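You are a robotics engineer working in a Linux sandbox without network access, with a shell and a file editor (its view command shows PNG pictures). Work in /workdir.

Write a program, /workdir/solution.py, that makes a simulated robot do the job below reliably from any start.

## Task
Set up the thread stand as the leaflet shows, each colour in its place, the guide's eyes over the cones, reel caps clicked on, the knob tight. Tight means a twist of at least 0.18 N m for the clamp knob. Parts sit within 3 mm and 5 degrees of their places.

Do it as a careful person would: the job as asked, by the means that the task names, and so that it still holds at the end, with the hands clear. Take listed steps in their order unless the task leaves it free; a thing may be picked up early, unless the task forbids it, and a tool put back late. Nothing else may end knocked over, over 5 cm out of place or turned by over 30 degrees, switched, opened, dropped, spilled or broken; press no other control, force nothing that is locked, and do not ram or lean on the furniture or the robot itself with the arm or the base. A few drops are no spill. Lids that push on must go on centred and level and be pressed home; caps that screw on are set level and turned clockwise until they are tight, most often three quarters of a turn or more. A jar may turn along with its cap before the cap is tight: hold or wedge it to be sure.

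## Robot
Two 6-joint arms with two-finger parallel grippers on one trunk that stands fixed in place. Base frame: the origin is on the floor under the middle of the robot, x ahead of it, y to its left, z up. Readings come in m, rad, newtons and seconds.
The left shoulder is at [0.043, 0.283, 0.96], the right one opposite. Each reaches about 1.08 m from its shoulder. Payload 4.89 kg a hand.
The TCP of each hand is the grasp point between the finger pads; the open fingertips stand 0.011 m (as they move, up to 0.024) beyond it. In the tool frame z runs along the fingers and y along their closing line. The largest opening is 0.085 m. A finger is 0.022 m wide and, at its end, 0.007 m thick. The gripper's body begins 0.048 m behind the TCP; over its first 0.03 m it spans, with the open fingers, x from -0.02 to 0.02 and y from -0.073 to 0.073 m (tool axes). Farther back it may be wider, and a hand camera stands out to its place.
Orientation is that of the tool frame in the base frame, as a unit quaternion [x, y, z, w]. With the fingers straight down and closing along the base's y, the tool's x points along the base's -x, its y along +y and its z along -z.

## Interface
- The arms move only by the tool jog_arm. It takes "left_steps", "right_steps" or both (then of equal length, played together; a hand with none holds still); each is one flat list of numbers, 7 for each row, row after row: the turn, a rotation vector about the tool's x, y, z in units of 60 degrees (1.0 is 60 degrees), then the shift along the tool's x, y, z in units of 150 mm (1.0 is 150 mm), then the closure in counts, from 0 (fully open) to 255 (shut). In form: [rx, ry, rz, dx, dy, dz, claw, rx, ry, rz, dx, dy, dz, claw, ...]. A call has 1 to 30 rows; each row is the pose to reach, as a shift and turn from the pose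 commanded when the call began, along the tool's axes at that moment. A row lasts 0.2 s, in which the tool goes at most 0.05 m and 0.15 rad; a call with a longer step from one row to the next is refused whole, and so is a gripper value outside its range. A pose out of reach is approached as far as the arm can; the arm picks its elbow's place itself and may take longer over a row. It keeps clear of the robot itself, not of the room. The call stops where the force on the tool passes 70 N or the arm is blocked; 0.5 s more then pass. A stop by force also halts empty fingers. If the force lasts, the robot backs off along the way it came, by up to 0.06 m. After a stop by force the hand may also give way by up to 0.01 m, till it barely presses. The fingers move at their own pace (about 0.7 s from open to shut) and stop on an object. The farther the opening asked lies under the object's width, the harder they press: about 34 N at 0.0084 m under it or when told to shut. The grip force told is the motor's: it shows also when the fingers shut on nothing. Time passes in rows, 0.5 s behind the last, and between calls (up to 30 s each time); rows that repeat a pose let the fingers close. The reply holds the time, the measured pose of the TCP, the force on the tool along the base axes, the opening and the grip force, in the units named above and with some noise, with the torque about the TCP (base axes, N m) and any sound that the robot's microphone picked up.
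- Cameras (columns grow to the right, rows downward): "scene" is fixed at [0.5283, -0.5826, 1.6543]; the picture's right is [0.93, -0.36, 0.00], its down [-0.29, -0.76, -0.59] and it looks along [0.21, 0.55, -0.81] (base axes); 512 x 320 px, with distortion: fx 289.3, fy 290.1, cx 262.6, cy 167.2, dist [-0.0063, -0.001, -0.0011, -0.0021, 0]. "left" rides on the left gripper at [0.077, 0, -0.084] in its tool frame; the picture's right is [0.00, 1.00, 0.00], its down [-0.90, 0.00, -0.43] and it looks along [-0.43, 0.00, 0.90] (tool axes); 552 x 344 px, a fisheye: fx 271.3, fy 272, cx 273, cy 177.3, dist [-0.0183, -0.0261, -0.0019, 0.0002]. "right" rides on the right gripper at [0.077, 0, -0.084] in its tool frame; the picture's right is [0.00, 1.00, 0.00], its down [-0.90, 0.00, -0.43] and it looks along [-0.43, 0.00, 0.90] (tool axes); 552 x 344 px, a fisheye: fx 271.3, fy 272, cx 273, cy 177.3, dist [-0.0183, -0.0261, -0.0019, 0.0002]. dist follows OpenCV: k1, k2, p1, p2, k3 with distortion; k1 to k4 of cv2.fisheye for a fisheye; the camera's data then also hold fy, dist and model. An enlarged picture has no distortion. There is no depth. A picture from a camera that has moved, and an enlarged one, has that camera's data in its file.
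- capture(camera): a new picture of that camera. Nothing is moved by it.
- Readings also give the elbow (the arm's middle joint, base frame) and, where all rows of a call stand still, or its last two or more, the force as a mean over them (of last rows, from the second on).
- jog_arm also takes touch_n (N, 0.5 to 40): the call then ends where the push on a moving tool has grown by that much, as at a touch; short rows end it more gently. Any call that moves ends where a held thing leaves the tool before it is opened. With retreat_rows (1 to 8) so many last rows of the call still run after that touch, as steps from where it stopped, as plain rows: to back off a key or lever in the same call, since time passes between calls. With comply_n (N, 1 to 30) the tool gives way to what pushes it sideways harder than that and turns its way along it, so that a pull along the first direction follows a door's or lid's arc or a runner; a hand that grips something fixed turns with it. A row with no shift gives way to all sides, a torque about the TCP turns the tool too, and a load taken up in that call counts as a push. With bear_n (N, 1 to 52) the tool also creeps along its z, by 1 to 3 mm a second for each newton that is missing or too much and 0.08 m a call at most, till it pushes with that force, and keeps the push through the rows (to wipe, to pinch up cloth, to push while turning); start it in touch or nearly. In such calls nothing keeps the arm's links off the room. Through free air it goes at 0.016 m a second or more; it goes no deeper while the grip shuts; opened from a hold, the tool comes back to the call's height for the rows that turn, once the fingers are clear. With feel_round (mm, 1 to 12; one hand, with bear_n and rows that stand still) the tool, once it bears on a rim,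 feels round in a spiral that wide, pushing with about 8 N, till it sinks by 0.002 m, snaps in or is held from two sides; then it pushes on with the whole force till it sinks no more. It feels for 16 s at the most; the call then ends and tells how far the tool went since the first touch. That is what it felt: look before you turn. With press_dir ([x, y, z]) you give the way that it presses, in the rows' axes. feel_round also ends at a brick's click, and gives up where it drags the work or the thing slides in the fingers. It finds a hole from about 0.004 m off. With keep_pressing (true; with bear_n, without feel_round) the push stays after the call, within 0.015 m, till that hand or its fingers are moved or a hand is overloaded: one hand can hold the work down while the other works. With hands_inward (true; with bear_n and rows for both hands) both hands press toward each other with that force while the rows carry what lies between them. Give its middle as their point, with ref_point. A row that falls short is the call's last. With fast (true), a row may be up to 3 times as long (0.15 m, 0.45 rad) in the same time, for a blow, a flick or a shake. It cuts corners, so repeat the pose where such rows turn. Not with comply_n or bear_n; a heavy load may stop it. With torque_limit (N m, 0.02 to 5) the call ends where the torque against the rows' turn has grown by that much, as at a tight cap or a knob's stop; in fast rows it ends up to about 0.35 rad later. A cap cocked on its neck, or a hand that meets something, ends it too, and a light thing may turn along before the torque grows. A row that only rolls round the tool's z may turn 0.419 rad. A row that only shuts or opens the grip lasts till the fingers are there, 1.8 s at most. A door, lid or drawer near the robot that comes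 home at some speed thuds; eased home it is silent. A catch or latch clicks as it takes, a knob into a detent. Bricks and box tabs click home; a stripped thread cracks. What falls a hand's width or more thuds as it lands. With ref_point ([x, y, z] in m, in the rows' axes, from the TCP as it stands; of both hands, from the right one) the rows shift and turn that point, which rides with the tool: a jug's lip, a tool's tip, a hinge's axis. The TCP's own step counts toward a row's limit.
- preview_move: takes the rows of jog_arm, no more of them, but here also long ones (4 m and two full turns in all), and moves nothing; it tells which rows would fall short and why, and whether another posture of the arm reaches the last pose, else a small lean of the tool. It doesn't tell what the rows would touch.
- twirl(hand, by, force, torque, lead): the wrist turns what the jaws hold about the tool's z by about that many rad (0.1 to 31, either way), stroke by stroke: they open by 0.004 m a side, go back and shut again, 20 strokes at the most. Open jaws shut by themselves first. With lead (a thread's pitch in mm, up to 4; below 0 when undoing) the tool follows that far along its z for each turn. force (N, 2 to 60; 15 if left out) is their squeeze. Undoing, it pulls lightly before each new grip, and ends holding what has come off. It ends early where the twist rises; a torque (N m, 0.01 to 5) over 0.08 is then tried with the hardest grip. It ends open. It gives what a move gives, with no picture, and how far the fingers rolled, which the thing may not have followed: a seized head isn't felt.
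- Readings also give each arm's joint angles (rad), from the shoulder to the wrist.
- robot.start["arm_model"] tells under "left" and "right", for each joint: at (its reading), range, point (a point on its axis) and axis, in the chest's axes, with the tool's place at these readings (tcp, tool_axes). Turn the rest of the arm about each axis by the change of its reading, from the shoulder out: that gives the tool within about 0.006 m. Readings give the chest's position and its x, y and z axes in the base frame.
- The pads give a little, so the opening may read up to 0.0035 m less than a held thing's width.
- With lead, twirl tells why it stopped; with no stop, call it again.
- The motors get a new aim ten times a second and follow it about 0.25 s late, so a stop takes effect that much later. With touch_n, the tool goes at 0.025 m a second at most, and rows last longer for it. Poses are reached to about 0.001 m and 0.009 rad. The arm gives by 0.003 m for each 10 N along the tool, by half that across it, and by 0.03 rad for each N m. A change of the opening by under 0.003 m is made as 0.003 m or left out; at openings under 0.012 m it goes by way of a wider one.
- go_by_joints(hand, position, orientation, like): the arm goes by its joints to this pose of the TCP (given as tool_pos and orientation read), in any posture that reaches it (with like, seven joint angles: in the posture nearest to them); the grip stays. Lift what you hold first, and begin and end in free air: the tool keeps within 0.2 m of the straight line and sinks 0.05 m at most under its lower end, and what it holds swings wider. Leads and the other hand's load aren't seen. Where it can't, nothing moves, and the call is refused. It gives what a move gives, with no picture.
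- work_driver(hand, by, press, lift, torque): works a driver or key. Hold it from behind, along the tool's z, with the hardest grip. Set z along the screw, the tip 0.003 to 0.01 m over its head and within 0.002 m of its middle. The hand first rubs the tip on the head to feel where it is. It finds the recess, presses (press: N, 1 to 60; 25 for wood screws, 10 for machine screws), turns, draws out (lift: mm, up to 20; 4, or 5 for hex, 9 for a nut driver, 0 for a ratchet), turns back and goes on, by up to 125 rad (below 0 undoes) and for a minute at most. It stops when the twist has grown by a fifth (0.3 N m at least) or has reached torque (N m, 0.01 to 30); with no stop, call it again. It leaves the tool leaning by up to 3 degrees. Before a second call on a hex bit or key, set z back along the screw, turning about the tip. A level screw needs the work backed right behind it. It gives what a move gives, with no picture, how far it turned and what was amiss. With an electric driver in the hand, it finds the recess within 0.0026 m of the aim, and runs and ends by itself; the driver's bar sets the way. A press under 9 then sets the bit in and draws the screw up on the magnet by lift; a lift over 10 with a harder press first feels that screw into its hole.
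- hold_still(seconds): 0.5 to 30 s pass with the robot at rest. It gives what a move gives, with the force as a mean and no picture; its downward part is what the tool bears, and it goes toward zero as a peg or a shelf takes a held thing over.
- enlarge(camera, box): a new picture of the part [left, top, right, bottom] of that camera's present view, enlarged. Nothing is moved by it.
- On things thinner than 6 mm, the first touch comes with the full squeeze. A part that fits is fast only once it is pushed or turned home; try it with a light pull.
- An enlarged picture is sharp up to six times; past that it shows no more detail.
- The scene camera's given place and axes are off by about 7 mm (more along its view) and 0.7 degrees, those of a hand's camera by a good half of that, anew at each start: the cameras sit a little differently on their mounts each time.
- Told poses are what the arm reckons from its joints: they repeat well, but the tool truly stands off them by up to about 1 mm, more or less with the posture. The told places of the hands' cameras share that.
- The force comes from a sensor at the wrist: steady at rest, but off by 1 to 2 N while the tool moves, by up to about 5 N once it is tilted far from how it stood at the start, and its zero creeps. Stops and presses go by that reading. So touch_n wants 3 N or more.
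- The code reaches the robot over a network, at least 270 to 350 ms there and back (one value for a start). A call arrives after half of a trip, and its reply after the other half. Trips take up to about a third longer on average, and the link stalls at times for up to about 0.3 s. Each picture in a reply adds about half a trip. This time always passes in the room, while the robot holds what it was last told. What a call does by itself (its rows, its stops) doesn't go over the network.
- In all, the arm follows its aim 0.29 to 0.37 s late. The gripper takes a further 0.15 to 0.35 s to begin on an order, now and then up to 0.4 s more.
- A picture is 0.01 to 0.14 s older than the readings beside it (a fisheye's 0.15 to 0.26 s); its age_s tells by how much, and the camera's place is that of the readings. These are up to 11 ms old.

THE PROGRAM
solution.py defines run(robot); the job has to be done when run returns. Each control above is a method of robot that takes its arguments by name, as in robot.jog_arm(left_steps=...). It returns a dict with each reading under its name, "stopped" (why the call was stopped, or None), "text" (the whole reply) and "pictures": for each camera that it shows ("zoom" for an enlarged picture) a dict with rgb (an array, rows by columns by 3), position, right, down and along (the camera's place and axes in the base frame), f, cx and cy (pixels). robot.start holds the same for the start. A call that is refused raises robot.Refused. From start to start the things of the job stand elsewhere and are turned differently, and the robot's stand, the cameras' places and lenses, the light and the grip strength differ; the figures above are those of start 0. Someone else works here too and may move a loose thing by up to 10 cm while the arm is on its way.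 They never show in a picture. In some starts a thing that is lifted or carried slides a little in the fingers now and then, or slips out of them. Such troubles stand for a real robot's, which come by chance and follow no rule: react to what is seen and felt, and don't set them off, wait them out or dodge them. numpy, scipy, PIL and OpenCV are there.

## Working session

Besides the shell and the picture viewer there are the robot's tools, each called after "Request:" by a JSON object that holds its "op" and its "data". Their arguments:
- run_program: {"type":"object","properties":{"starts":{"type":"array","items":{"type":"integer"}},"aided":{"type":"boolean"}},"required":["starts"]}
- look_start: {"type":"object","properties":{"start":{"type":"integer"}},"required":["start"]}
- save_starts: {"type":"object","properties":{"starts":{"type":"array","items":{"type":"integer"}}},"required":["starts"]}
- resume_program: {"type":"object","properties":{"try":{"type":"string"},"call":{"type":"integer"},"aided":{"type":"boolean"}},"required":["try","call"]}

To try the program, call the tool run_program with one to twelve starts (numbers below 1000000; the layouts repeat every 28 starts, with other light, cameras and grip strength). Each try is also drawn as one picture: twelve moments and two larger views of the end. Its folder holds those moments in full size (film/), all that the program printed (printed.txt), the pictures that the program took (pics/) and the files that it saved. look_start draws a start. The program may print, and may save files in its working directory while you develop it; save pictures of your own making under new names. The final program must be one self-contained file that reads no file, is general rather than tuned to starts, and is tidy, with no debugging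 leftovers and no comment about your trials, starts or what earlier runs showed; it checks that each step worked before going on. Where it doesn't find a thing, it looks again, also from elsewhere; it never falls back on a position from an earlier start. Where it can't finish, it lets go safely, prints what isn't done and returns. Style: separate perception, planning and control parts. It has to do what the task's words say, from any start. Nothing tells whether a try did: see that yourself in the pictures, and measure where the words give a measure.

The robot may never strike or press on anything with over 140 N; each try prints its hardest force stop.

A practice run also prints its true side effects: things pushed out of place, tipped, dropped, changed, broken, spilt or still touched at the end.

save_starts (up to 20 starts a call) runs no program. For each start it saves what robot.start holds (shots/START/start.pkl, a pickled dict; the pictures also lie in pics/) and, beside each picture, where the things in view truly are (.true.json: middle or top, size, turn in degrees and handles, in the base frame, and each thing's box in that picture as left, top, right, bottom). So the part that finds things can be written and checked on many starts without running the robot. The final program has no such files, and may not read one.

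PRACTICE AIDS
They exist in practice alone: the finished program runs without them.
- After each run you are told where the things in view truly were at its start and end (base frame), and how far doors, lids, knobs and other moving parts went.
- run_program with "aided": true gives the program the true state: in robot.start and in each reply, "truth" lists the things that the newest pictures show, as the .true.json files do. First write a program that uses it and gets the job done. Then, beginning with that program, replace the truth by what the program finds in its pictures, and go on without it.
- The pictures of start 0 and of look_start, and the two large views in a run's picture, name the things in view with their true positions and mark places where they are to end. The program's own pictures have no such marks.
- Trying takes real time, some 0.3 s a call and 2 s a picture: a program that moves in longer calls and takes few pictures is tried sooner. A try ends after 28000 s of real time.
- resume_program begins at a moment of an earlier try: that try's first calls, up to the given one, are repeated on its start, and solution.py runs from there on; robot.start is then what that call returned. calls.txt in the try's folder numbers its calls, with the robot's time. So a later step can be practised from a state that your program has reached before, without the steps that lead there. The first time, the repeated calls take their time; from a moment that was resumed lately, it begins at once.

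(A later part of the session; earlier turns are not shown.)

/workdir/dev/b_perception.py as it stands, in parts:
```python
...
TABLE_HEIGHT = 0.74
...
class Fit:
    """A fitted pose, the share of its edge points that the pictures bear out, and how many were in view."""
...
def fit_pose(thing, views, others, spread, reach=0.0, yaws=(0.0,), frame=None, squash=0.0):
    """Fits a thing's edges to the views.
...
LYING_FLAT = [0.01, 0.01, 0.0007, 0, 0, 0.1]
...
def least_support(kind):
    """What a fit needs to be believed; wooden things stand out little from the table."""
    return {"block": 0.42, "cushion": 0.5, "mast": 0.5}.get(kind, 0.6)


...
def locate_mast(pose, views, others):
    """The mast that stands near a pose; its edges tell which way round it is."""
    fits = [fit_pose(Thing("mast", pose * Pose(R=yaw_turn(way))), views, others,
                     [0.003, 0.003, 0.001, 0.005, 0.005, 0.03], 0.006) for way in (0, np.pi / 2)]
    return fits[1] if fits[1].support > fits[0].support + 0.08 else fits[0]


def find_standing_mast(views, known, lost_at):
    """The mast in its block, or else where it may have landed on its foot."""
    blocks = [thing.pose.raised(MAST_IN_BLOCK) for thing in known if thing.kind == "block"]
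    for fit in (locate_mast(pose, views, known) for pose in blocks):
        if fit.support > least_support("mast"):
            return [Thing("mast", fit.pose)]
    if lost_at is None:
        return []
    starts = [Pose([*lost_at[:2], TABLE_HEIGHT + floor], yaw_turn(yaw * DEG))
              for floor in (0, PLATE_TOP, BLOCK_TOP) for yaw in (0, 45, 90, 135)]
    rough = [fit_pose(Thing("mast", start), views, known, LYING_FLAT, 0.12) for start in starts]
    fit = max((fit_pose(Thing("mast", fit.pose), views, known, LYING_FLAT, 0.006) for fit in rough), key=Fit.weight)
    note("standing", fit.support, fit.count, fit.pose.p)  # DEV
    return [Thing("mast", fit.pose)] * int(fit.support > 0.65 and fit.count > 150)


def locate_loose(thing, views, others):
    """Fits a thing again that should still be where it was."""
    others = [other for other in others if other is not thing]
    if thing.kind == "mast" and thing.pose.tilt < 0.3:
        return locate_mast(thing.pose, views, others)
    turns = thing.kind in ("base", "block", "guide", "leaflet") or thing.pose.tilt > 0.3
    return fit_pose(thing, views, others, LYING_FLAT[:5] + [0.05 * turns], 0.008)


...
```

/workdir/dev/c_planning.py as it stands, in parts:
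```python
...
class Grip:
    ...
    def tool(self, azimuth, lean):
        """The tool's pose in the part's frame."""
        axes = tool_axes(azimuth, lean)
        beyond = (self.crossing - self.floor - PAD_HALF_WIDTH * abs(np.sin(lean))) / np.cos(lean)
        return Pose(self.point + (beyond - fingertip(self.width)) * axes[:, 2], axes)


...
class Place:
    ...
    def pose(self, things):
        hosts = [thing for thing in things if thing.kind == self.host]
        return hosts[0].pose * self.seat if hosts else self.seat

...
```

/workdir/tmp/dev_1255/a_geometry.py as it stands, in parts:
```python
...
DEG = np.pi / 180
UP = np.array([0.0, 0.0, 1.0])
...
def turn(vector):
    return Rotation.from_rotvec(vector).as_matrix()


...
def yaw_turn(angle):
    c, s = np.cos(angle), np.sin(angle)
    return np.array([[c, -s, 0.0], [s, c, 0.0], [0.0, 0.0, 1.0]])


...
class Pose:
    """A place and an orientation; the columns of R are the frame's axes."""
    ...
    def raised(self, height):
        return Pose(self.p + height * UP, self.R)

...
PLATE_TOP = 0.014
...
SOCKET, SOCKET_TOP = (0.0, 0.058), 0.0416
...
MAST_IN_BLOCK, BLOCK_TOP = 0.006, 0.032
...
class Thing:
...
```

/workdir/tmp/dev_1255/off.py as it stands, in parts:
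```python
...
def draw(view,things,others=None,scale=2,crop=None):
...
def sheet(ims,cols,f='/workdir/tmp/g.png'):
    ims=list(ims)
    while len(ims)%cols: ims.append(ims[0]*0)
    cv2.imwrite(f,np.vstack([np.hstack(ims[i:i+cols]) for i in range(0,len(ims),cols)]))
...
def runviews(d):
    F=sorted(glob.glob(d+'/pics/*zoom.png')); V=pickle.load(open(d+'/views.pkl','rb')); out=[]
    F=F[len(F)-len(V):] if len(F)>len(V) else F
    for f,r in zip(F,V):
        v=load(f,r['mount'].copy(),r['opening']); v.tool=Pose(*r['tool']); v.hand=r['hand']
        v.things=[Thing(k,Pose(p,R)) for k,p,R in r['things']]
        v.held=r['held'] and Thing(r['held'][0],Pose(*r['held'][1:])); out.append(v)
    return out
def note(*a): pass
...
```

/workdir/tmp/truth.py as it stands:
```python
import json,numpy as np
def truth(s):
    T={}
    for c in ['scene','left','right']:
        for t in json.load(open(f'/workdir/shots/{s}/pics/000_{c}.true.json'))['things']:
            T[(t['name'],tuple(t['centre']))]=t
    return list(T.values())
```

Request:
{"op": "run_program", "data": {"starts": [0,9,15,3,4,6,11,13,21]}}

```text
start 0: the program ran to its end; ended at 269 s after 81 calls; force stops 0; side effects: none; picture: runs/038_start0/film.png
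truly, at the start (base frame, m): thread stand base middle [0.8, 0.034, 0.782], turned -86.0 degrees; cone holder middle [0.802, 0.322, 0.765], turned -60.0 degrees; cone holder middle [0.643, 0.265, 0.765], turned -168.0 degrees; cone holder middle [0.682, 0.366, 0.765], turned -71.0 degrees; red overlock cone middle [0.836, 0.478, 0.796], turned 150.0 degrees; yellow overlock cone middle [0.711, 0.474, 0.796], turned -37.0 degrees; blue overlock cone middle [0.968, 0.331, 0.796], turned 147.0 degrees; green cotton reel middle [0.892, -0.436, 0.767], turned 107.0 degrees; purple cotton reel middle [0.861, -0.333, 0.767], turned 36.0 degrees; pin cushion middle [0.712, -0.306, 0.758], turned -17.0 degrees; guide mast middle [0.848, -0.189, 0.849], turned -104.0 degrees; thread guide middle [0.645, 0.037, 0.747], turned -86.0 degrees; reel cap middle [0.699, -0.418, 0.748], turned 113.0 degrees; reel cap middle [0.851, -0.277, 0.748], turned 162.0 degrees; clamp knob middle [0.944, -0.088, 0.752], turned -18.0 degrees
truly, at the end (base frame, m): thread stand base middle [0.8, 0.034, 0.782], turned -86.0 degrees; cone holder middle [0.802, 0.322, 0.765], turned -60.0 degrees; cone holder middle [0.643, 0.265, 0.765], turned -168.0 degrees; cone holder middle [0.682, 0.366, 0.765], turned -71.0 degrees; red overlock cone middle [0.836, 0.478, 0.796], turned 150.0 degrees; yellow overlock cone middle [0.711, 0.474, 0.796], turned -37.0 degrees; blue overlock cone middle [0.968, 0.331, 0.796], turned 147.0 degrees; green cotton reel middle [0.892, -0.436, 0.767], turned 107.0 degrees; purple cotton reel middle [0.861, -0.333, 0.767], turned 36.0 degrees; pin cushion middle [0.712, -0.306, 0.758], turned -17.0 degrees; guide mast middle [0.858, 0.037, 0.857], turned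 94.0 degrees; thread guide middle [0.645, 0.037, 0.747], turned -86.0 degrees; reel cap middle [0.699, -0.418, 0.748], turned 113.0 degrees; reel cap middle [0.851, -0.277, 0.748], turned 162.0 degrees; clamp knob middle [0.944, -0.088, 0.752], turned -18.0 degrees
mast: the right arm was stopped: dropped on purpose
The thread stand is set up.

start 9: the program ran to its end; ended at 130 s after 49 calls; force stops 0; side effects: none; picture: runs/038_start9/film.png
truly, at the start (base frame, m): thread stand base middle [0.817, -0.023, 0.782], turned 92.0 degrees; cone holder middle [0.895, 0.236, 0.765], turned 127.0 degrees; cone holder middle [0.653, 0.165, 0.765], turned -71.0 degrees; cone holder middle [0.661, 0.31, 0.765], turned -137.0 degrees; red overlock cone middle [0.761, 0.369, 0.796], turned -118.0 degrees; yellow overlock cone middle [0.776, 0.484, 0.796], turned -51.0 degrees; blue overlock cone middle [1.049, 0.358, 0.796], turned -167.0 degrees; green cotton reel middle [0.662, -0.451, 0.767], turned -108.0 degrees; purple cotton reel middle [0.973, -0.005, 0.767], turned 168.0 degrees; pin cushion middle [0.916, -0.316, 0.758], turned 23.0 degrees; guide mast middle [0.794, -0.237, 0.849], turned -64.0 degrees; thread guide middle [0.655, -0.143, 0.747], turned 104.0 degrees; reel cap middle [0.661, -0.292, 0.748], turned -121.0 degrees; reel cap middle [0.827, -0.334, 0.748], turned 80.0 degrees; clamp knob middle [0.979, -0.42, 0.752], turned -163.0 degrees; mast block middle [0.794, -0.237, 0.756], turned -64.0 degrees
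truly, at the end (base frame, m): thread stand base middle [0.817, -0.023, 0.782], turned 92.0 degrees; cone holder middle [0.895, 0.236, 0.765], turned 127.0 degrees; cone holder middle [0.653, 0.165, 0.765], turned -71.0 degrees; cone holder middle [0.661, 0.31, 0.765], turned -137.0 degrees; red overlock cone middle [0.761, 0.369, 0.796], turned -118.0 degrees; yellow overlock cone middle [0.776, 0.484, 0.796], turned -51.0 degrees; blue overlock cone middle [1.049, 0.358, 0.796], turned -167.0 degrees; green cotton reel middle [0.662, -0.451, 0.767], turned -108.0 degrees; purple cotton reel middle [0.973, -0.005, 0.767], turned 168.0 degrees; pin cushion middle [0.916, -0.316, 0.758], turned 23.0 degrees; guide mast middle [0.758, -0.025, 0.857], turned 92.0 degrees; thread guide middle [0.655, -0.143, 0.747], turned 104.0 degrees; reel cap middle [0.661, -0.292, 0.748], turned -121.0 degrees; reel cap middle [0.827, -0.334, 0.748], turned 80.0 degrees; clamp knob middle [0.979, -0.42, 0.752], turned -163.0 degrees
mast: the right arm was stopped: dropped on purpose
The thread stand is set up.

start 15: the program ran to its end; ended at 219 s after 74 calls; force stops 0; side effects: none; picture: runs/038_start15/film.png
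truly, at the start (base frame, m): thread stand base middle [0.872, -0.032, 0.782], turned 113.0 degrees; cone holder middle [0.665, 0.092, 0.765], turned -10.0 degrees; cone holder middle [0.949, 0.182, 0.765], turned 76.0 degrees; cone holder middle [0.724, 0.332, 0.765], turned 55.0 degrees; red overlock cone middle [0.62, 0.233, 0.796], turned 6.0 degrees; yellow overlock cone middle [0.762, 0.2, 0.796], turned 8.0 degrees; blue overlock cone middle [0.897, 0.387, 0.796], turned 170.0 degrees; green cotton reel middle [0.708, -0.518, 0.767], turned 89.0 degrees; purple cotton reel middle [0.93, -0.475, 0.767], turned 62.0 degrees; pin cushion middle [0.794, -0.387, 0.758], turned -61.0 degrees; guide mast middle [0.885, -0.356, 0.849], turned -94.0 degrees; thread guide middle [0.672, -0.116, 0.747], turned 77.0 degrees; reel cap middle [0.978, -0.245, 0.748], turned 93.0 degrees; reel cap middle [0.853, -0.499, 0.748], turned 116.0 degrees; clamp knob middle [0.724, -0.261, 0.752], turned -5.0 degrees; mast block middle [0.885, -0.356, 0.756], turned -94.0 degrees
truly, at the end (base frame, m): thread stand base middle [0.872, -0.032, 0.782], turned 113.0 degrees; cone holder middle [0.665, 0.092, 0.765], turned -10.0 degrees; cone holder middle [0.949, 0.182, 0.765], turned 76.0 degrees; cone holder middle [0.724, 0.332, 0.765], turned 55.0 degrees; red overlock cone middle [0.62, 0.233, 0.796], turned 6.0 degrees; yellow overlock cone middle [0.762, 0.2, 0.796], turned 8.0 degrees; blue overlock cone middle [0.897, 0.387, 0.796], turned 170.0 degrees; green cotton reel middle [0.708, -0.518, 0.767], turned 89.0 degrees; purple cotton reel middle [0.93, -0.475, 0.767], turned 62.0 degrees; pin cushion middle [0.794, -0.387, 0.758], turned -61.0 degrees; guide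 mast middle [0.818, -0.055, 0.857], turned 113.0 degrees; thread guide middle [0.672, -0.116, 0.747], turned 77.0 degrees; reel cap middle [0.978, -0.245, 0.748], turned 93.0 degrees; reel cap middle [0.853, -0.499, 0.748], turned 116.0 degrees; clamp knob middle [0.724, -0.261, 0.752], turned -5.0 degrees
mast: the right arm was stopped: dropped on purpose
The thread stand is set up.

start 3: the program ran to its end; ended at 276 s after 90 calls; force stops 0; side effects: none; picture: runs/038_start3/film.png
truly, at the start (base frame, m): thread stand base middle [0.86, -0.023, 0.782], turned -97.0 degrees; cone holder middle [0.894, 0.191, 0.765], turned 116.0 degrees; cone holder middle [0.822, 0.517, 0.765], turned 62.0 degrees; cone holder middle [0.967, 0.333, 0.765], turned 78.0 degrees; red overlock cone middle [0.685, 0.311, 0.796], turned 118.0 degrees; yellow overlock cone middle [0.941, 0.47, 0.796], turned 138.0 degrees; blue overlock cone middle [0.712, 0.438, 0.796], turned 13.0 degrees; green cotton reel middle [0.646, -0.077, 0.767], turned -131.0 degrees; purple cotton reel middle [0.609, -0.321, 0.767], turned -154.0 degrees; pin cushion middle [0.824, -0.463, 0.758], turned 91.0 degrees; guide mast middle [0.834, -0.267, 0.849], turned -116.0 degrees; thread guide middle [0.663, 0.068, 0.747], turned -55.0 degrees; reel cap middle [0.736, -0.29, 0.748], turned -50.0 degrees; reel cap middle [0.728, -0.21, 0.748], turned -100.0 degrees; clamp knob middle [0.639, -0.232, 0.752], turned -105.0 degrees; mast block middle [0.834, -0.267, 0.756], turned -116.0 degrees
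truly, at the end (base frame, m): thread stand base middle [0.86, -0.023, 0.782], turned -97.0 degrees; cone holder middle [0.63, -0.154, 0.765], turned 86.0 degrees; cone holder middle [0.822, 0.517, 0.765], turned 62.0 degrees; cone holder middle [0.967, 0.333, 0.765], turned 78.0 degrees; red overlock cone middle [0.685, 0.311, 0.796], turned 118.0 degrees; yellow overlock cone middle [0.941, 0.47, 0.796], turned 138.0 degrees; blue overlock cone middle [0.712, 0.438, 0.796], turned 13.0 degrees; green cotton reel middle [0.646, -0.077, 0.767], turned -131.0 degrees; purple cotton reel middle [0.609, -0.321, 0.767], turned -154.0 degrees; pin cushion middle [0.824, -0.463, 0.758], turned 91.0 degrees; guide mast middle [0.918, -0.03, 0.857], turned -97.0 degrees; thread guide middle [0.663, 0.068, 0.747], turned -55.0 degrees; reel cap middle [0.736, -0.29, 0.748], turned -50.0 degrees; reel cap middle [0.728, -0.21, 0.748], turned -100.0 degrees; clamp knob middle [0.639, -0.232, 0.752], turned -105.0 degrees
mast: the right arm was stopped: dropped on purpose
The thread stand is set up.

start 4: the program ran to its end; ended at 103 s after 37 calls; force stops 0; side effects: none; picture: runs/038_start4/film.png
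truly, at the start (base frame, m): thread stand base middle [0.861, -0.002, 0.782], turned -87.0 degrees; cone holder middle [0.884, 0.213, 0.765], turned -122.0 degrees; cone holder middle [0.666, 0.37, 0.765], turned -148.0 degrees; cone holder middle [0.713, 0.124, 0.765], turned -29.0 degrees; red overlock cone middle [0.853, 0.451, 0.796], turned -109.0 degrees; yellow overlock cone middle [1.052, 0.322, 0.796], turned -137.0 degrees; blue overlock cone middle [0.786, 0.307, 0.796], turned 153.0 degrees; green cotton reel middle [0.61, -0.43, 0.767], turned 177.0 degrees; purple cotton reel middle [0.973, -0.367, 0.767], turned -113.0 degrees; pin cushion middle [0.808, -0.487, 0.758], turned 40.0 degrees; guide mast middle [0.819, -0.244, 0.849], turned -58.0 degrees; thread guide middle [0.683, -0.065, 0.747], turned -94.0 degrees; reel cap middle [0.63, -0.365, 0.748], turned -25.0 degrees; reel cap middle [0.648, -0.25, 0.748], turned -91.0 degrees; clamp knob middle [0.905, -0.271, 0.752], turned -18.0 degrees; mast block middle [0.819, -0.244, 0.756], turned -58.0 degrees
truly, at the end (base frame, m): thread stand base middle [0.861, -0.002, 0.782], turned -87.0 degrees; cone holder middle [0.884, 0.213, 0.765], turned -122.0 degrees; cone holder middle [0.666, 0.37, 0.765], turned -148.0 degrees; cone holder middle [0.713, 0.124, 0.765], turned -29.0 degrees; red overlock cone middle [0.853, 0.451, 0.796], turned -109.0 degrees; yellow overlock cone middle [1.052, 0.322, 0.796], turned -137.0 degrees; blue overlock cone middle [0.786, 0.307, 0.796], turned 153.0 degrees; green cotton reel middle [0.61, -0.43, 0.767], turned 177.0 degrees; purple cotton reel middle [0.973, -0.367, 0.767], turned -113.0 degrees; pin cushion middle [0.808, -0.487, 0.758],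 turned 40.0 degrees; guide mast middle [0.918, 0.002, 0.857], turned -88.0 degrees; thread guide middle [0.683, -0.065, 0.747], turned -94.0 degrees; reel cap middle [0.63, -0.365, 0.748], turned -25.0 degrees; reel cap middle [0.648, -0.25, 0.748], turned -91.0 degrees; clamp knob middle [0.905, -0.271, 0.752], turned -18.0 degrees
mast: the right arm was stopped: dropped on purpose
The thread stand is set up.

start 6: the program ran to its end; ended at 241 s after 76 calls; force stops 0; side effects: none; picture: runs/038_start6/film.png
truly, at the start (base frame, m): thread stand base middle [0.793, 0.006, 0.782], turned -87.0 degrees; cone holder middle [0.807, 0.533, 0.765], turned 96.0 degrees; cone holder middle [0.844, 0.231, 0.765], turned 56.0 degrees; cone holder middle [0.806, 0.439, 0.765], turned -137.0 degrees; red overlock cone middle [0.938, 0.048, 0.796], turned 53.0 degrees; yellow overlock cone middle [0.919, 0.457, 0.796], turned -8.0 degrees; blue overlock cone middle [0.686, 0.339, 0.796], turned -12.0 degrees; green cotton reel middle [0.605, -0.181, 0.767], turned -69.0 degrees; purple cotton reel middle [0.854, -0.366, 0.767], turned 83.0 degrees; pin cushion middle [1.038, -0.333, 0.758], turned -90.0 degrees; guide mast middle [0.764, -0.272, 0.849], turned -91.0 degrees; thread guide middle [0.619, 0.081, 0.747], turned -89.0 degrees; reel cap middle [0.841, -0.277, 0.748], turned 26.0 degrees; reel cap middle [0.955, -0.135, 0.748], turned -36.0 degrees; clamp knob middle [0.683, -0.243, 0.752], turned -15.0 degrees; mast block middle [0.764, -0.272, 0.756], turned -91.0 degrees
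truly, at the end (base frame, m): thread stand base middle [0.793, 0.006, 0.782], turned -87.0 degrees; cone holder middle [0.807, 0.533, 0.765], turned 96.0 degrees; cone holder middle [0.844, 0.231, 0.765], turned 56.0 degrees; cone holder middle [0.806, 0.439, 0.765], turned -137.0 degrees; red overlock cone middle [0.938, 0.048, 0.796], turned 53.0 degrees; yellow overlock cone middle [0.919, 0.457, 0.796], turned -8.0 degrees; blue overlock cone middle [0.686, 0.339, 0.796], turned -12.0 degrees; green cotton reel middle [0.605, -0.181, 0.767], turned -69.0 degrees; purple cotton reel middle [0.854, -0.366, 0.767], turned 83.0 degrees; pin cushion middle [1.038, -0.333, 0.758], turned -90.0 degrees; guide mast middle [0.851, 0.009, 0.857], turned -87.0 degrees; thread guide middle [0.619, 0.081, 0.747], turned -89.0 degrees; reel cap middle [0.841, -0.277, 0.748], turned 26.0 degrees; reel cap middle [0.955, -0.135, 0.748], turned -36.0 degrees; clamp knob middle [0.683, -0.243, 0.752], turned -15.0 degrees
mast: the right arm was stopped: dropped on purpose
The thread stand is set up.

start 11: the program ran to its end; ended at 248 s after 80 calls; force stops 0; side effects: none; picture: runs/038_start11/film.png
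truly, at the start (base frame, m): thread stand base middle [0.853, 0.013, 0.782], turned 79.0 degrees; cone holder middle [0.684, 0.156, 0.765], turned 89.0 degrees; cone holder middle [0.63, 0.254, 0.765], turned 30.0 degrees; cone holder middle [0.865, 0.368, 0.765], turned -20.0 degrees; red overlock cone middle [0.973, 0.359, 0.796], turned -49.0 degrees; yellow overlock cone middle [0.935, 0.243, 0.796], turned -135.0 degrees; blue overlock cone middle [0.724, 0.313, 0.796], turned -84.0 degrees; green cotton reel middle [0.706, -0.444, 0.767], turned -100.0 degrees; purple cotton reel middle [0.874, -0.237, 0.767], turned -18.0 degrees; pin cushion middle [0.824, -0.387, 0.758], turned -94.0 degrees; guide mast middle [0.981, -0.222, 0.849], turned -112.0 degrees; thread guide middle [0.662, -0.025, 0.747], turned 81.0 degrees; reel cap middle [0.736, -0.234, 0.748], turned -138.0 degrees; reel cap middle [0.794, -0.236, 0.748], turned 15.0 degrees; clamp knob middle [0.598, -0.207, 0.752], turned -116.0 degrees
truly, at the end (base frame, m): thread stand base middle [0.853, 0.013, 0.782], turned 79.0 degrees; cone holder middle [0.684, 0.156, 0.765], turned 89.0 degrees; cone holder middle [0.63, 0.254, 0.765], turned 30.0 degrees; cone holder middle [0.865, 0.368, 0.765], turned -20.0 degrees; red overlock cone middle [0.973, 0.359, 0.796], turned -49.0 degrees; yellow overlock cone middle [0.935, 0.243, 0.796], turned -135.0 degrees; blue overlock cone middle [0.724, 0.313, 0.796], turned -84.0 degrees; green cotton reel middle [0.706, -0.444, 0.767], turned -100.0 degrees; purple cotton reel middle [0.874, -0.237, 0.767], turned -18.0 degrees; pin cushion middle [0.824, -0.387, 0.758], turned -94.0 degrees; guide mast middle [0.796, 0.024, 0.857], turned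 -101.0 degrees; thread guide middle [0.662, -0.025, 0.747], turned 81.0 degrees; reel cap middle [0.736, -0.234, 0.748], turned -138.0 degrees; reel cap middle [0.794, -0.236, 0.748], turned 15.0 degrees; clamp knob middle [0.598, -0.207, 0.752], turned -116.0 degrees
mast: the right arm was stopped: dropped on purpose
mast: the right arm was stopped: stopped in row 20 (right hand): the held thing left the tool; the commanded pose is now the measured one
The thread stand is set up.

start 13: the program ran to its end; ended at 151 s after 52 calls; force stops 0; side effects: none; picture: runs/038_start13/film.png
truly, at the start (base frame, m): thread stand base middle [0.789, 0.029, 0.782], turned -86.0 degrees; cone holder middle [0.661, 0.295, 0.765], turned 53.0 degrees; cone holder middle [1.071, 0.363, 0.765], turned 150.0 degrees; cone holder middle [0.839, 0.298, 0.765], turned -70.0 degrees; red overlock cone middle [0.922, 0.192, 0.796], turned 90.0 degrees; yellow overlock cone middle [0.744, 0.461, 0.796], turned 163.0 degrees; blue overlock cone middle [0.944, 0.289, 0.796], turned -49.0 degrees; green cotton reel middle [0.749, -0.404, 0.767], turned -104.0 degrees; purple cotton reel middle [0.849, -0.284, 0.767], turned -5.0 degrees; pin cushion middle [0.633, -0.247, 0.758], turned -75.0 degrees; guide mast middle [0.87, -0.185, 0.849], turned -75.0 degrees; thread guide middle [0.643, 0.073, 0.747], turned -90.0 degrees; reel cap middle [1.014, -0.278, 0.748], turned -76.0 degrees; reel cap middle [0.776, -0.206, 0.748], turned -79.0 degrees; clamp knob middle [0.599, -0.095, 0.752], turned 85.0 degrees; mast block middle [0.87, -0.185, 0.756], turned -75.0 degrees
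truly, at the end (base frame, m): thread stand base middle [0.789, 0.029, 0.782], turned -86.0 degrees; cone holder middle [0.661, 0.295, 0.765], turned 53.0 degrees; cone holder middle [1.071, 0.363, 0.765], turned 150.0 degrees; cone holder middle [0.839, 0.298, 0.765], turned -70.0 degrees; red overlock cone middle [0.922, 0.192, 0.796], turned 90.0 degrees; yellow overlock cone middle [0.744, 0.461, 0.796], turned 163.0 degrees; blue overlock cone middle [0.944, 0.289, 0.796], turned -49.0 degrees; green cotton reel middle [0.749, -0.404, 0.767], turned -104.0 degrees; purple cotton reel middle [0.849, -0.284, 0.767], turned -5.0 degrees; pin cushion middle [0.633, -0.247, 0.758], turned -75.0 degrees; guide mast middle [0.845, -0.171, 0.864], turned -78.0 degrees; thread guide middle [0.643, 0.073, 0.747], turned -90.0 degrees; reel cap middle [1.014, -0.278, 0.748], turned -76.0 degrees; reel cap middle [0.776, -0.206, 0.748], turned -79.0 degrees; clamp knob middle [0.599, -0.095, 0.752], turned 85.0 degrees
mast: the right arm was stopped: dropped on purpose
Stopped: the mast is not to be found. Not done: fit the mast, tighten the knob, straighten the guide.

start 21: the program ran to its end; ended at 244 s after 76 calls; force stops 0; side effects: none; picture: runs/038_start21/film.png
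truly, at the start (base frame, m): thread stand base middle [0.795, 0.059, 0.782], turned -90.0 degrees; cone holder middle [0.965, 0.137, 0.765], turned 67.0 degrees; cone holder middle [0.689, 0.403, 0.765], turned -171.0 degrees; cone holder middle [0.686, 0.274, 0.765], turned -34.0 degrees; red overlock cone middle [1.057, 0.305, 0.796], turned 70.0 degrees; yellow overlock cone middle [0.959, 0.405, 0.796], turned 90.0 degrees; blue overlock cone middle [0.894, 0.264, 0.796], turned -113.0 degrees; green cotton reel middle [0.973, -0.277, 0.767], turned -176.0 degrees; purple cotton reel middle [0.726, -0.138, 0.767], turned 15.0 degrees; pin cushion middle [0.717, -0.262, 0.758], turned -118.0 degrees; guide mast middle [0.812, -0.181, 0.849], turned -97.0 degrees; thread guide middle [0.641, 0.042, 0.747], turned -84.0 degrees; reel cap middle [0.82, -0.287, 0.748], turned 116.0 degrees; reel cap middle [0.716, -0.357, 0.748], turned 91.0 degrees; clamp knob middle [0.763, -0.496, 0.752], turned 87.0 degrees; mast block middle [0.812, -0.181, 0.756], turned -97.0 degrees
truly, at the end (base frame, m): thread stand base middle [0.795, 0.059, 0.782], turned -90.0 degrees; cone holder middle [0.965, 0.137, 0.765], turned 67.0 degrees; cone holder middle [0.689, 0.403, 0.765], turned -171.0 degrees; cone holder middle [0.686, 0.274, 0.765], turned -34.0 degrees; red overlock cone middle [1.057, 0.305, 0.796], turned 70.0 degrees; yellow overlock cone middle [0.959, 0.405, 0.796], turned 90.0 degrees; blue overlock cone middle [0.896, 0.266, 0.796], turned -117.0 degrees; green cotton reel middle [0.973, -0.277, 0.767], turned -176.0 degrees; purple cotton reel middle [0.726, -0.138, 0.767], turned 15.0 degrees; pin cushion middle [0.717, -0.262, 0.758], turned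 -118.0 degrees; guide mast middle [0.853, 0.06, 0.857], turned -90.0 degrees; thread guide middle [0.641, 0.042, 0.747], turned -84.0 degrees; reel cap middle [0.82, -0.287, 0.748], turned 116.0 degrees; reel cap middle [0.716, -0.357, 0.748], turned 91.0 degrees; clamp knob middle [0.763, -0.496, 0.752], turned 87.0 degrees
mast: the right arm was stopped: dropped on purpose
The thread stand is set up.
```

```bash
cd /workdir; grep -n "SAY\|SETBACK\|standing\|ways\|  view" runs/038_start13/log.txt | sed 's/np.float..//g' | cut -c1-160 | head -50; cat > tmp/t80.py <<'E'
import sys; sys.path.insert(0,'/workdir/dev')
from off import *
V=runviews(sys.argv[1]); idx=[int(a) for a in sys.argv[2:]]
sheet([cv2.resize(draw(V[i],[],scale=1),(480,480)) for i in idx],3)
E
python tmp/t80.py runs/038_start13 7 8 9 10 11 12
```

```text
2:  view 0 t 2.5
4:  view 1 t 6.5
7:  view 2 t 13.7
9:  view 3 t 17.7
28:  view 4 t 30.0
31:  view 5 t 40.5
32:SAY calibrated 0.90 [0.7892 0.0284 0.7396] -85.8 [ 3.2 -3.6  1.3 -3.3 -7.3  6.2] [-3.7 -1.6  0.1 -2.2 -4.  -0.6]
54:  view 6 t 47.5
60:SAY DROP mast share 0.31 [ 0.8589 -0.0772  0.875 ]
63:SETBACK the right arm was stopped: dropped on purpose
66:  view 7 t 69.9
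68:  view 8 t 73.9
71:  view 9 t 82.2
73:  view 10 t 86.2
74:standing 0.44498453 661 [0.9759 0.     0.7709]
91:SAY    looked round: base 0.90 missing ['mast']
93:  view 11 t 96.5
95:  view 12 t 101.7
98:  view 13 t 110.7
100:  view 14 t 115.9
101:standing 0.30139264 408 [0.9789 0.0347 0.7721]
118:SAY    looked round: base 0.95 missing ['mast']
120:  view 15 t 126.0
122:  view 16 t 129.8
125:  view 17 t 137.8
127:  view 18 t 141.6
128:standing 0.37684014 366 [ 0.8049 -0.0643  0.7551]
145:SAY    looked round: base 0.93 missing ['mast']
```

View /workdir/tmp/g.png

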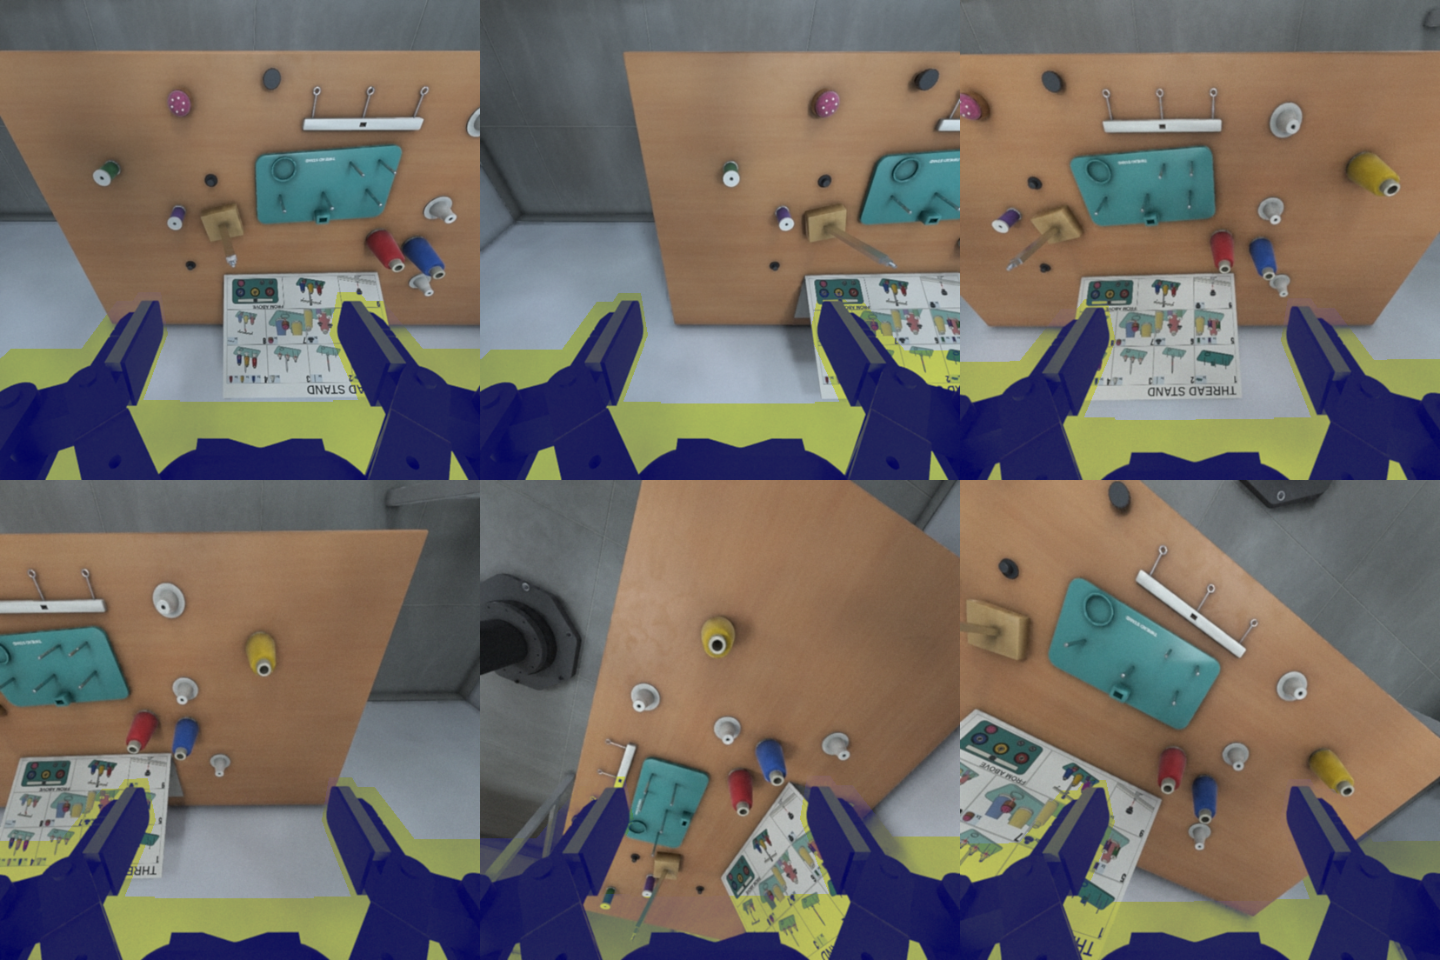

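```bash
cd /workdir; python - <<'E'
p='dev/b_perception.py'; s=open(p).read()
a=s.index("def find_standing_mast"); b=s.index("def locate_loose(")
s=s[:a]+'''def masts_aslant(mouth, views, others):
    """Fits of a mast whose foot is caught in the mouth of a hole."""
    hinge, slants = mouth * Pose(R=turn([np.pi / 2, 0, 0])), np.arange(-9, 10) * 3 * DEG
    return [fit_pose(Thing("mast", mouth * Pose(-0.004 * UP, turn([slant, 0, 0]))), views, others,
                     [0.002] * 3 + [0.04] * 3, 0.002, slants, hinge) for slant in slants]


def masts_on_foot(place, views, others):
    """Fits of a mast that stands free near a place: on the table, on the base or on the block."""
    return [fit_pose(Thing("mast", Pose([*place[:2], TABLE_HEIGHT + floor], yaw_turn(yaw * DEG))), views, others,
                     LYING_FLAT, 0.12) for floor in (0, PLATE_TOP, BLOCK_TOP) for yaw in (0, 45, 90, 135)]


def find_standing_mast(views, known, lost_at=None):
    """The mast in its block; one that was lost may also have landed on its foot, or aslant in a hole."""
    fits = [locate_mast(block.pose.raised(MAST_IN_BLOCK), views, known) for block in known if block.kind == "block"]
    fits = [fit for fit in fits if fit.support > least_support("mast")]
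    if lost_at is not None:
        mouths = {"block": BLOCK_TOP * UP, "base": (*SOCKET, SOCKET_TOP)}
        groups = [masts_aslant(host.pose * Pose(mouths[host.kind]), views, known)
                  for host in known if host.kind in mouths] + [masts_on_foot(lost_at, views, known)]
        others = [locate_mast(fit.pose, views, known) for group in groups for fit in sorted(group, key=Fit.weight)[-3:]]
        note("standing", [(round(float(f.support), 2), f.count, round(f.pose.tilt / DEG)) for f in fits + others])  # DEV
        fits += [fit for fit in others if fit.support > max([0.62] + [fit.support + 0.08 for fit in fits]) and fit.count > 150]
    return [Thing("mast", fit.pose) for fit in sorted(fits, key=Fit.weight)[-1:]]


'''+s[b:]
open(p,'w').write(s)
E
cat > tmp/t85.py <<'E'
import sys; sys.path.insert(0,'/workdir/dev')
import off
from off import *
off.note=print
CASES=[('038_start13',(7,8,9,10)),('038_start13',(11,12,13,14)),('038_start13',(15,16,17,18)),('025_start25',(7,8,9,10)),('037_start0',(9,10,11,12)),('037_start0',(13,14,15,16)),('037_start9',(9,10,11,12)),
 ('025_start10',(7,8,9,10)),('034_start19',(12,13,14,15)),('037_start15',(7,8,9,10)),('037_start19',(9,10,11,12)),('038_start4',(7,8,9,10)),('038_start21',(7,8,9,10)),('038_start3',(7,8,9,10))]
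for d,idx in CASES[int(sys.argv[1])::2]:
    V=runviews('runs/'+d); kind='mast'
    known=[t for t in V[max(idx)].things if t.kind!=kind]
    t0=time.time(); lost=V[6].tool.p
    m=re.search(r'DROP mast share \S+ \[(.*)\]',open('runs/'+d+'/log.txt').read())
    if m: lost=np.array(m.group(1).split(),float)+[0.04,-0.05,0]
    S=find_standing_mast([V[i] for i in idx],known,lost); print('   ->',d,[(t.middle,round(t.pose.yaw/DEG),round(t.pose.tilt/DEG)) for t in S],'%.1f'%(time.time()-t0))
E
python tmp/t85.py 0 > tmp/o0.txt 2>&1 & python tmp/t85.py 1 > tmp/o1.txt 2>&1; wait; cat tmp/o0.txt tmp/o1.txt | cut -c1-220
```

```text
standing [(0.39, 489, 25), (0.37, 440, 31), (0.38, 422, 31), (0.74, 398, 17), (0.6, 445, 17), (0.74, 402, 17), (0.46, 475, 1), (0.48, 283, 0), (0.53, 284, 0)]
   -> 038_start13 [(array([ 0.8449, -0.1711,  0.8627]), -77, 17)] 9.1
standing [(0.3, 406, 27), (0.31, 335, 26), (0.37, 373, 30), (0.61, 307, 17), (0.64, 314, 18), (0.8, 303, 17), (0.41, 253, 0), (0.45, 234, 0), (0.45, 233, 0)]
   -> 038_start13 [(array([ 0.8449, -0.1715,  0.8626]), -77, 17)] 8.1
standing [(0.48, 463, 18), (0.48, 395, 14), (0.5, 464, 19), (0.41, 427, 35), (0.38, 467, 25), (0.43, 458, 28), (0.48, 380, 0), (0.55, 372, 1), (0.51, 378, 0)]
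   -> 037_start0 [] 9.3
standing [(0.44, 308, 5), (0.51, 349, 27), (0.42, 429, 27), (0.35, 367, 23), (0.35, 382, 27), (0.4, 362, 27), (0.37, 452, 1), (0.33, 460, 1), (0.36, 478, 0)]
   -> 037_start9 [] 9.2
standing [(0.35, 497, 37), (0.41, 353, 33), (0.42, 347, 33), (0.22, 429, 35), (0.3, 422, 40), (0.29, 422, 38), (0.27, 403, 1), (0.3, 438, 0), (0.35, 425, 0)]
   -> 034_start19 [] 8.6
standing [(0.38, 462, 35), (0.37, 366, 35), (0.38, 318, 34), (0.24, 429, 35), (0.33, 423, 39), (0.29, 419, 38), (0.31, 405, 0), (0.34, 398, 0), (0.34, 410, 0)]
   -> 037_start19 [] 9.3
standing [(0.32, 620, 20), (0.36, 661, 27), (0.36, 611, 31), (0.26, 246, 20), (0.31, 202, 30), (0.26, 217, 34), (0.37, 507, 1), (0.41, 527, 1), (0.43, 532, 0)]
   -> 038_start21 [] 9.4
standing [(0.32, 439, 28), (0.33, 451, 28), (0.37, 567, 26), (0.43, 386, 21), (0.64, 346, 18), (0.64, 340, 17), (0.46, 259, 0), (0.5, 242, 0), (0.46, 276, 0)]
   -> 038_start13 [(array([ 0.8452, -0.1714,  0.8624]), -77, 17)] 9.7
standing [(0.41, 532, 38), (0.4, 531, 39), (0.44, 526, 39), (0.35, 354, 30), (0.34, 263, 25), (0.39, 322, 28), (0.68, 449, 1), (0.77, 448, 1), (0.75, 439, 0)]
   -> 025_start25 [(array([ 0.8029, -0.1675,  0.857 ]), -135, 1)] 8.5
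standing [(0.49, 405, 18), (0.5, 407, 17), (0.49, 317, 31), (0.35, 339, 25), (0.38, 323, 26), (0.45, 364, 26), (0.48, 257, 1), (0.48, 276, 0), (0.55, 220, 0)]
   -> 037_start0 [] 8.3
standing [(0.4, 463, 38), (0.35, 498, 28), (0.38, 475, 25), (0.36, 469, 31), (0.39, 469, 29), (0.33, 468, 35), (0.19, 381, 0), (0.2, 406, 0), (0.24, 423, 0)]
   -> 025_start10 [] 8.2
standing [(0.44, 515, 20), (0.4, 417, 14), (0.45, 463, 33), (0.26, 325, 22), (0.29, 322, 25), (0.38, 327, 29), (0.4, 363, 0), (0.4, 386, 0), (0.45, 361, 0)]
   -> 037_start15 [] 8.3
standing [(0.54, 505, 3), (0.61, 541, 1), (0.64, 487, 1), (0.48, 229, 30), (0.32, 229, 35), (0.47, 198, 32), (0.55, 498, 1), (0.61, 516, 0), (0.79, 491, 0)]
   -> 038_start4 [(array([0.919 , 0.0017, 0.8558]), 92, 0)] 9.2
standing [(0.44, 510, 38), (0.42, 552, 20), (0.45, 556, 30), (0.23, 422, 36), (0.35, 321, 36), (0.35, 264, 34), (0.51, 502, 0), (0.52, 485, 1), (0.49, 503, 1)]
   -> 038_start3 [] 9.8
```

```bash
cd /workdir; python - <<'E'
p='dev/b_perception.py'; s=open(p).read()
a=s.index("def find_standing_mast"); b=s.index("def locate_loose(")
s=s[:a]+'''def find_standing_mast(views, known, lost_at=None):
    """The mast in its block; one that was lost may also have landed on its foot, or aslant in a hole."""
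    homes = [thing.pose.raised(MAST_IN_BLOCK) for thing in known if thing.kind == "block"]
    fits = [fit for fit in (locate_mast(home, views, known) for home in homes) if fit.support > least_support("mast")]
    if lost_at is not None:
        mouths = {"block": BLOCK_TOP * UP, "base": (*SOCKET, SOCKET_TOP)}
        groups = [masts_aslant(host.pose * Pose(mouths[host.kind]), views, known)
                  for host in known if host.kind in mouths] + [masts_on_foot(lost_at, views, known)]
        strays = [fit_pose(Thing("mast", fit.pose), views, known, [0.003, 0.003, 0.001, 0.01, 0.01, 0.1], 0.005,
                           np.arange(-6, 7) * 15 * DEG, fit.pose)
                  for group in groups for fit in sorted(group, key=Fit.weight)[-3:]]
        note("standing", [(round(float(f.support), 2), f.count, round(f.pose.tilt / DEG)) for f in fits + strays])  # DEV
        needed = max([0.62] + [fit.support + 0.08 for fit in fits])
        fits += [fit for fit in strays if fit.support > needed and fit.count > 150]
    return [Thing("mast", fit.pose) for fit in sorted(fits, key=Fit.weight)[-1:]]


'''+s[b:]
open(p,'w').write(s)
E
python tmp/t85.py 0 > tmp/o0.txt 2>&1 & python tmp/t85.py 1 > tmp/o1.txt 2>&1; wait; cat tmp/o0.txt tmp/o1.txt | cut -c1-220
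```

```text
standing [(0.39, 489, 25), (0.36, 418, 31), (0.44, 422, 31), (0.74, 400, 17), (0.63, 450, 17), (0.74, 402, 17), (0.46, 475, 1), (0.54, 276, 1), (0.56, 277, 0)]
   -> 038_start13 [(array([ 0.8447, -0.1712,  0.8628]), -78, 17)] 7.7
standing [(0.32, 406, 27), (0.34, 365, 27), (0.4, 379, 30), (0.61, 307, 17), (0.64, 314, 18), (0.8, 303, 17), (0.42, 242, 1), (0.45, 241, 1), (0.51, 228, 1)]
   -> 038_start13 [(array([ 0.8449, -0.1715,  0.8627]), -78, 17)] 6.3
standing [(0.47, 469, 18), (0.49, 394, 14), (0.49, 464, 19), (0.41, 423, 35), (0.38, 465, 25), (0.44, 479, 28), (0.48, 367, 1), (0.52, 361, 0), (0.51, 378, 1)]
   -> 037_start0 [] 8.6
standing [(0.51, 324, 4), (0.54, 349, 27), (0.43, 429, 27), (0.38, 367, 23), (0.36, 377, 26), (0.43, 374, 28), (0.39, 452, 1), (0.33, 468, 1), (0.34, 492, 1)]
   -> 037_start9 [] 7.2
standing [(0.35, 495, 37), (0.49, 353, 33), (0.46, 352, 33), (0.22, 441, 34), (0.28, 422, 40), (0.42, 410, 40), (0.25, 419, 0), (0.31, 401, 1), (0.32, 414, 1)]
   -> 034_start19 [] 6.4
standing [(0.39, 457, 35), (0.42, 366, 35), (0.38, 318, 34), (0.24, 444, 34), (0.33, 423, 39), (0.29, 419, 38), (0.34, 411, 0), (0.34, 398, 1), (0.34, 410, 0)]
   -> 037_start19 [] 7.1
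standing [(0.31, 612, 21), (0.35, 645, 27), (0.36, 603, 31), (0.29, 252, 21), (0.31, 189, 31), (0.25, 222, 34), (0.44, 480, 1), (0.41, 515, 1), (0.38, 518, 1)]
   -> 038_start21 [] 8.8
standing [(0.34, 437, 28), (0.33, 452, 28), (0.39, 534, 27), (0.42, 399, 21), (0.65, 346, 18), (0.65, 340, 17), (0.49, 249, 1), (0.5, 242, 1), (0.51, 269, 1)]
   -> 038_start13 [(array([ 0.8452, -0.1714,  0.8624]), -77, 17)] 9.3
standing [(0.42, 529, 38), (0.36, 514, 39), (0.44, 525, 39), (0.35, 354, 30), (0.34, 270, 25), (0.33, 319, 27), (0.74, 442, 0), (0.75, 440, 0), (0.75, 439, 0)]
   -> 025_start25 [(array([ 0.8039, -0.1703,  0.8569]), -157, 0)] 8.2
standing [(0.49, 407, 18), (0.45, 417, 18), (0.48, 317, 31), (0.36, 339, 24), (0.38, 323, 26), (0.5, 362, 25), (0.5, 257, 1), (0.49, 278, 1), (0.57, 220, 1)]
   -> 037_start0 [] 7.5
standing [(0.4, 463, 38), (0.35, 497, 27), (0.37, 475, 25), (0.39, 467, 32), (0.41, 469, 29), (0.34, 457, 35), (0.23, 383, 1), (0.22, 414, 1), (0.23, 423, 1)]
   -> 025_start10 [] 6.4
standing [(0.43, 518, 20), (0.39, 419, 14), (0.46, 463, 33), (0.25, 327, 22), (0.31, 320, 25), (0.37, 331, 29), (0.41, 365, 1), (0.41, 386, 2), (0.44, 361, 1)]
   -> 037_start15 [] 6.0
standing [(0.56, 505, 3), (0.63, 541, 1), (0.63, 487, 0), (0.52, 214, 31), (0.29, 242, 34), (0.46, 197, 32), (0.59, 494, 1), (0.62, 508, 1), (0.79, 491, 0)]
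   -> 038_start4 [(array([0.9191, 0.0017, 0.8558]), 92, 0)] 7.7
standing [(0.44, 503, 37), (0.39, 553, 20), (0.44, 565, 30), (0.22, 420, 36), (0.27, 316, 36), (0.34, 277, 34), (0.5, 502, 1), (0.52, 455, 2), (0.5, 502, 1)]
   -> 038_start3 [] 7.1
```

```bash
cd /workdir; for r in 019 020 021 026 030 034; do for d in runs/${r}_start*; do grep -H "left the tool\|slipped from" $d/printed.txt | sed 's/\/printed.txt//; s/runs\///; s/the commanded pose.*//; s/ the .* arm was stopped: stopped//' ; done; done | cut -c1-120; ls -d runs/0{19,20,21,26,30,34}_* | wc -l; cat dev/x_exp4.py dev/x_exp7.py | head -80
```

```text
019_start80:yellow cone: in row 6 (left hand): the held thing left the tool; 
019_start80:blue cone: in row 4 (left hand): the held thing left the tool; 
020_start103:green reel: in row 10 (right hand): the held thing left the tool; 
021_start125:holder: in row 4 (left hand): the held thing left the tool; 
021_start125:holder: in row 5 (left hand): the held thing left the tool; 
021_start130:holder: in row 7 (left hand): the held thing left the tool; 
021_start130:blue cone: in row 4 (left hand): the held thing left the tool; 
021_start130:blue cone: in row 9 (left hand): the held thing left the tool; 
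021_start139:holder: in row 7 (right hand): the held thing left the tool; 
021_start139:cap: in row 14 (right hand): the held thing left the tool; 
021_start143:holder: in row 8 (left hand): the held thing left the tool; 
026_start168:blue cone: in row 5 (left hand): the held thing left the tool; 
026_start172:red cone: in row 5 (left hand): the held thing left the tool; 
026_start174:blue cone: in row 5 (left hand): the held thing left the tool; 
026_start183:yellow cone: in row 13 (left hand): the held thing left the tool; 
030_start201:cushion: in row 4 (right hand): the held thing left the tool; 
030_start203:holder: in row 12 (left hand): the held thing left the tool; 
030_start203:guide: in row 4 (left hand): the held thing left the tool; 
030_start212:yellow cone: in row 5 (left hand): the held thing left the tool; 
030_start215:green reel: in row 8 (right hand): the held thing left the tool; 
030_start217:holder: in row 6 (left hand): the held thing left the tool; 
030_start217:red cone: in row 5 (left hand): the held thing left the tool; 
030_start217:red cone: in row 4 (left hand): the held thing left the tool; 
030_start217:red cone: in row 5 (left hand): the held thing left the tool; 
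034_start11:purple reel: in row 5 (right hand): the held thing left the tool; 
034_start11:cap: in row 7 (right hand): the held thing left the tool; 
034_start19:mast: in row 15 (right hand): the held thing left the tool; 
034_start19:yellow cone: in row 23 (left hand): the held thing left the tool; 
034_start19:purple reel: in row 7 (left hand): the held thing left the tool; 
51


_follow, _take, _survey = Arm.follow, Job.take, Job.survey
DROP = {"kinds": None, "rows": None, "rng": None}
TRUTHS = []
def survey(self):
    places = _survey(self)
    seed = int(1e4 * abs(self.one("base").pose.p[0])) + SEED
    rng = DROP["rng"] = np.random.default_rng(seed)
    DROP["kinds"] = list(rng.choice(KINDS, COUNT, replace=False))
    say("will drop", [str(k) for k in DROP["kinds"]])
    return places
def take(self, plan):
    _take(self, plan)
    if plan.part.kind in DROP["kinds"] and not plan.part.toppled:
        DROP["kinds"].remove(plan.part.kind)
        DROP["rows"] = DROP["rng"].uniform(0.05, 0.8)
def follow(self, poses, free=True, **options):
    if self.held and DROP["rows"] is not None and len(poses) > 5:
        share, DROP["rows"] = DROP["rows"], None
        _follow(self, poses[:max(1, int(share * len(poses)))], free)
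        say("DROP", self.held.kind, "share %.2f" % share, self.load.pose.p)
        self.set_opening(self.opening + 0.012); _follow(self, [self.aim] * 3, False)
        self.set_opening(0); _follow(self, [self.aim], False)
        r = self.robot.capture(camera="scene"); T = r.get("truth") or []
        if isinstance(T, dict): T = T.get("things", T)
        TRUTHS.append((self.held.kind, len(VIEWS), T)); pickle.dump(TRUTHS, open("truths.pkl", "wb"))
        for t in T:
            if t.get("tilt", 0) > 8: say("   lies:", t["name"], t["centre"], t["tilt"])
        return "the held thing left the tool"
    return _follow(self, poses, free, **options)
Arm.follow, Job.take, Job.survey = follow, take, survey
KINDS = ["mast", "holder", "red cone", "blue cone", "green reel", "cap", "cushion", "guide", "knob"]
COUNT, SEED = 4, 0


_follow, _take, _survey = Arm.follow, Job.take, Job.survey
DROP = {"kinds": None, "rows": None, "rng": None}
TRUTHS = []
def survey(self):
    places = _survey(self)
    seed = int(1e4 * abs(self.one("base").pose.p[0])) + SEED
    rng = DROP["rng"] = np.random.default_rng(seed)
    DROP["kinds"] = list(rng.choice(KINDS, COUNT, replace=False))
    say("will drop", [str(k) for k in DROP["kinds"]])
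    return places[:7]
def take(self, plan):
    _take(self, plan)
    if plan.part.kind in DROP["kinds"] and not plan.part.toppled:
        DROP["kinds"].remove(plan.part.kind)
        DROP["rows"] = DROP["rng"].uniform(0.25, 0.8)
def follow(self, poses, free=True, **options):
    if self.held and DROP["rows"] is not None and len(poses) > 5:
        share, DROP["rows"] = DROP["rows"], None
        _follow(self, poses[:max(1, int(share * len(poses)))], free)
        say("DROP", self.held.kind, "share %.2f" % share, self.load.pose.p)
        self.set_opening(self.opening + 0.012); _follow(self, [self.aim] * 3, False)
        self.set_opening(0); _follow(self, [self.aim], False)
        r = self.robot.capture(camera="scene"); T = r.get("truth") or []
        if isinstance(T, dict): T = T.get("things", T)
        TRUTHS.append((self.held.kind, len(VIEWS), T)); pickle.dump(TRUTHS, open("truths.pkl", "wb"))
        for t in T:
            if t.get("tilt", 0) > 8: say("   lies:", t["name"], t["centre"], t["tilt"])
        return "the held thing left the tool"
    return _follow(self, poses, free, **options)
Arm.follow, Job.take, Job.survey = follow, take, survey
KINDS = ["holder", "red cone", "yellow cone", "blue cone"]
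COUNT, SEED = 3, 1
Job.tighten = Job.straighten = lambda self, place: None
```

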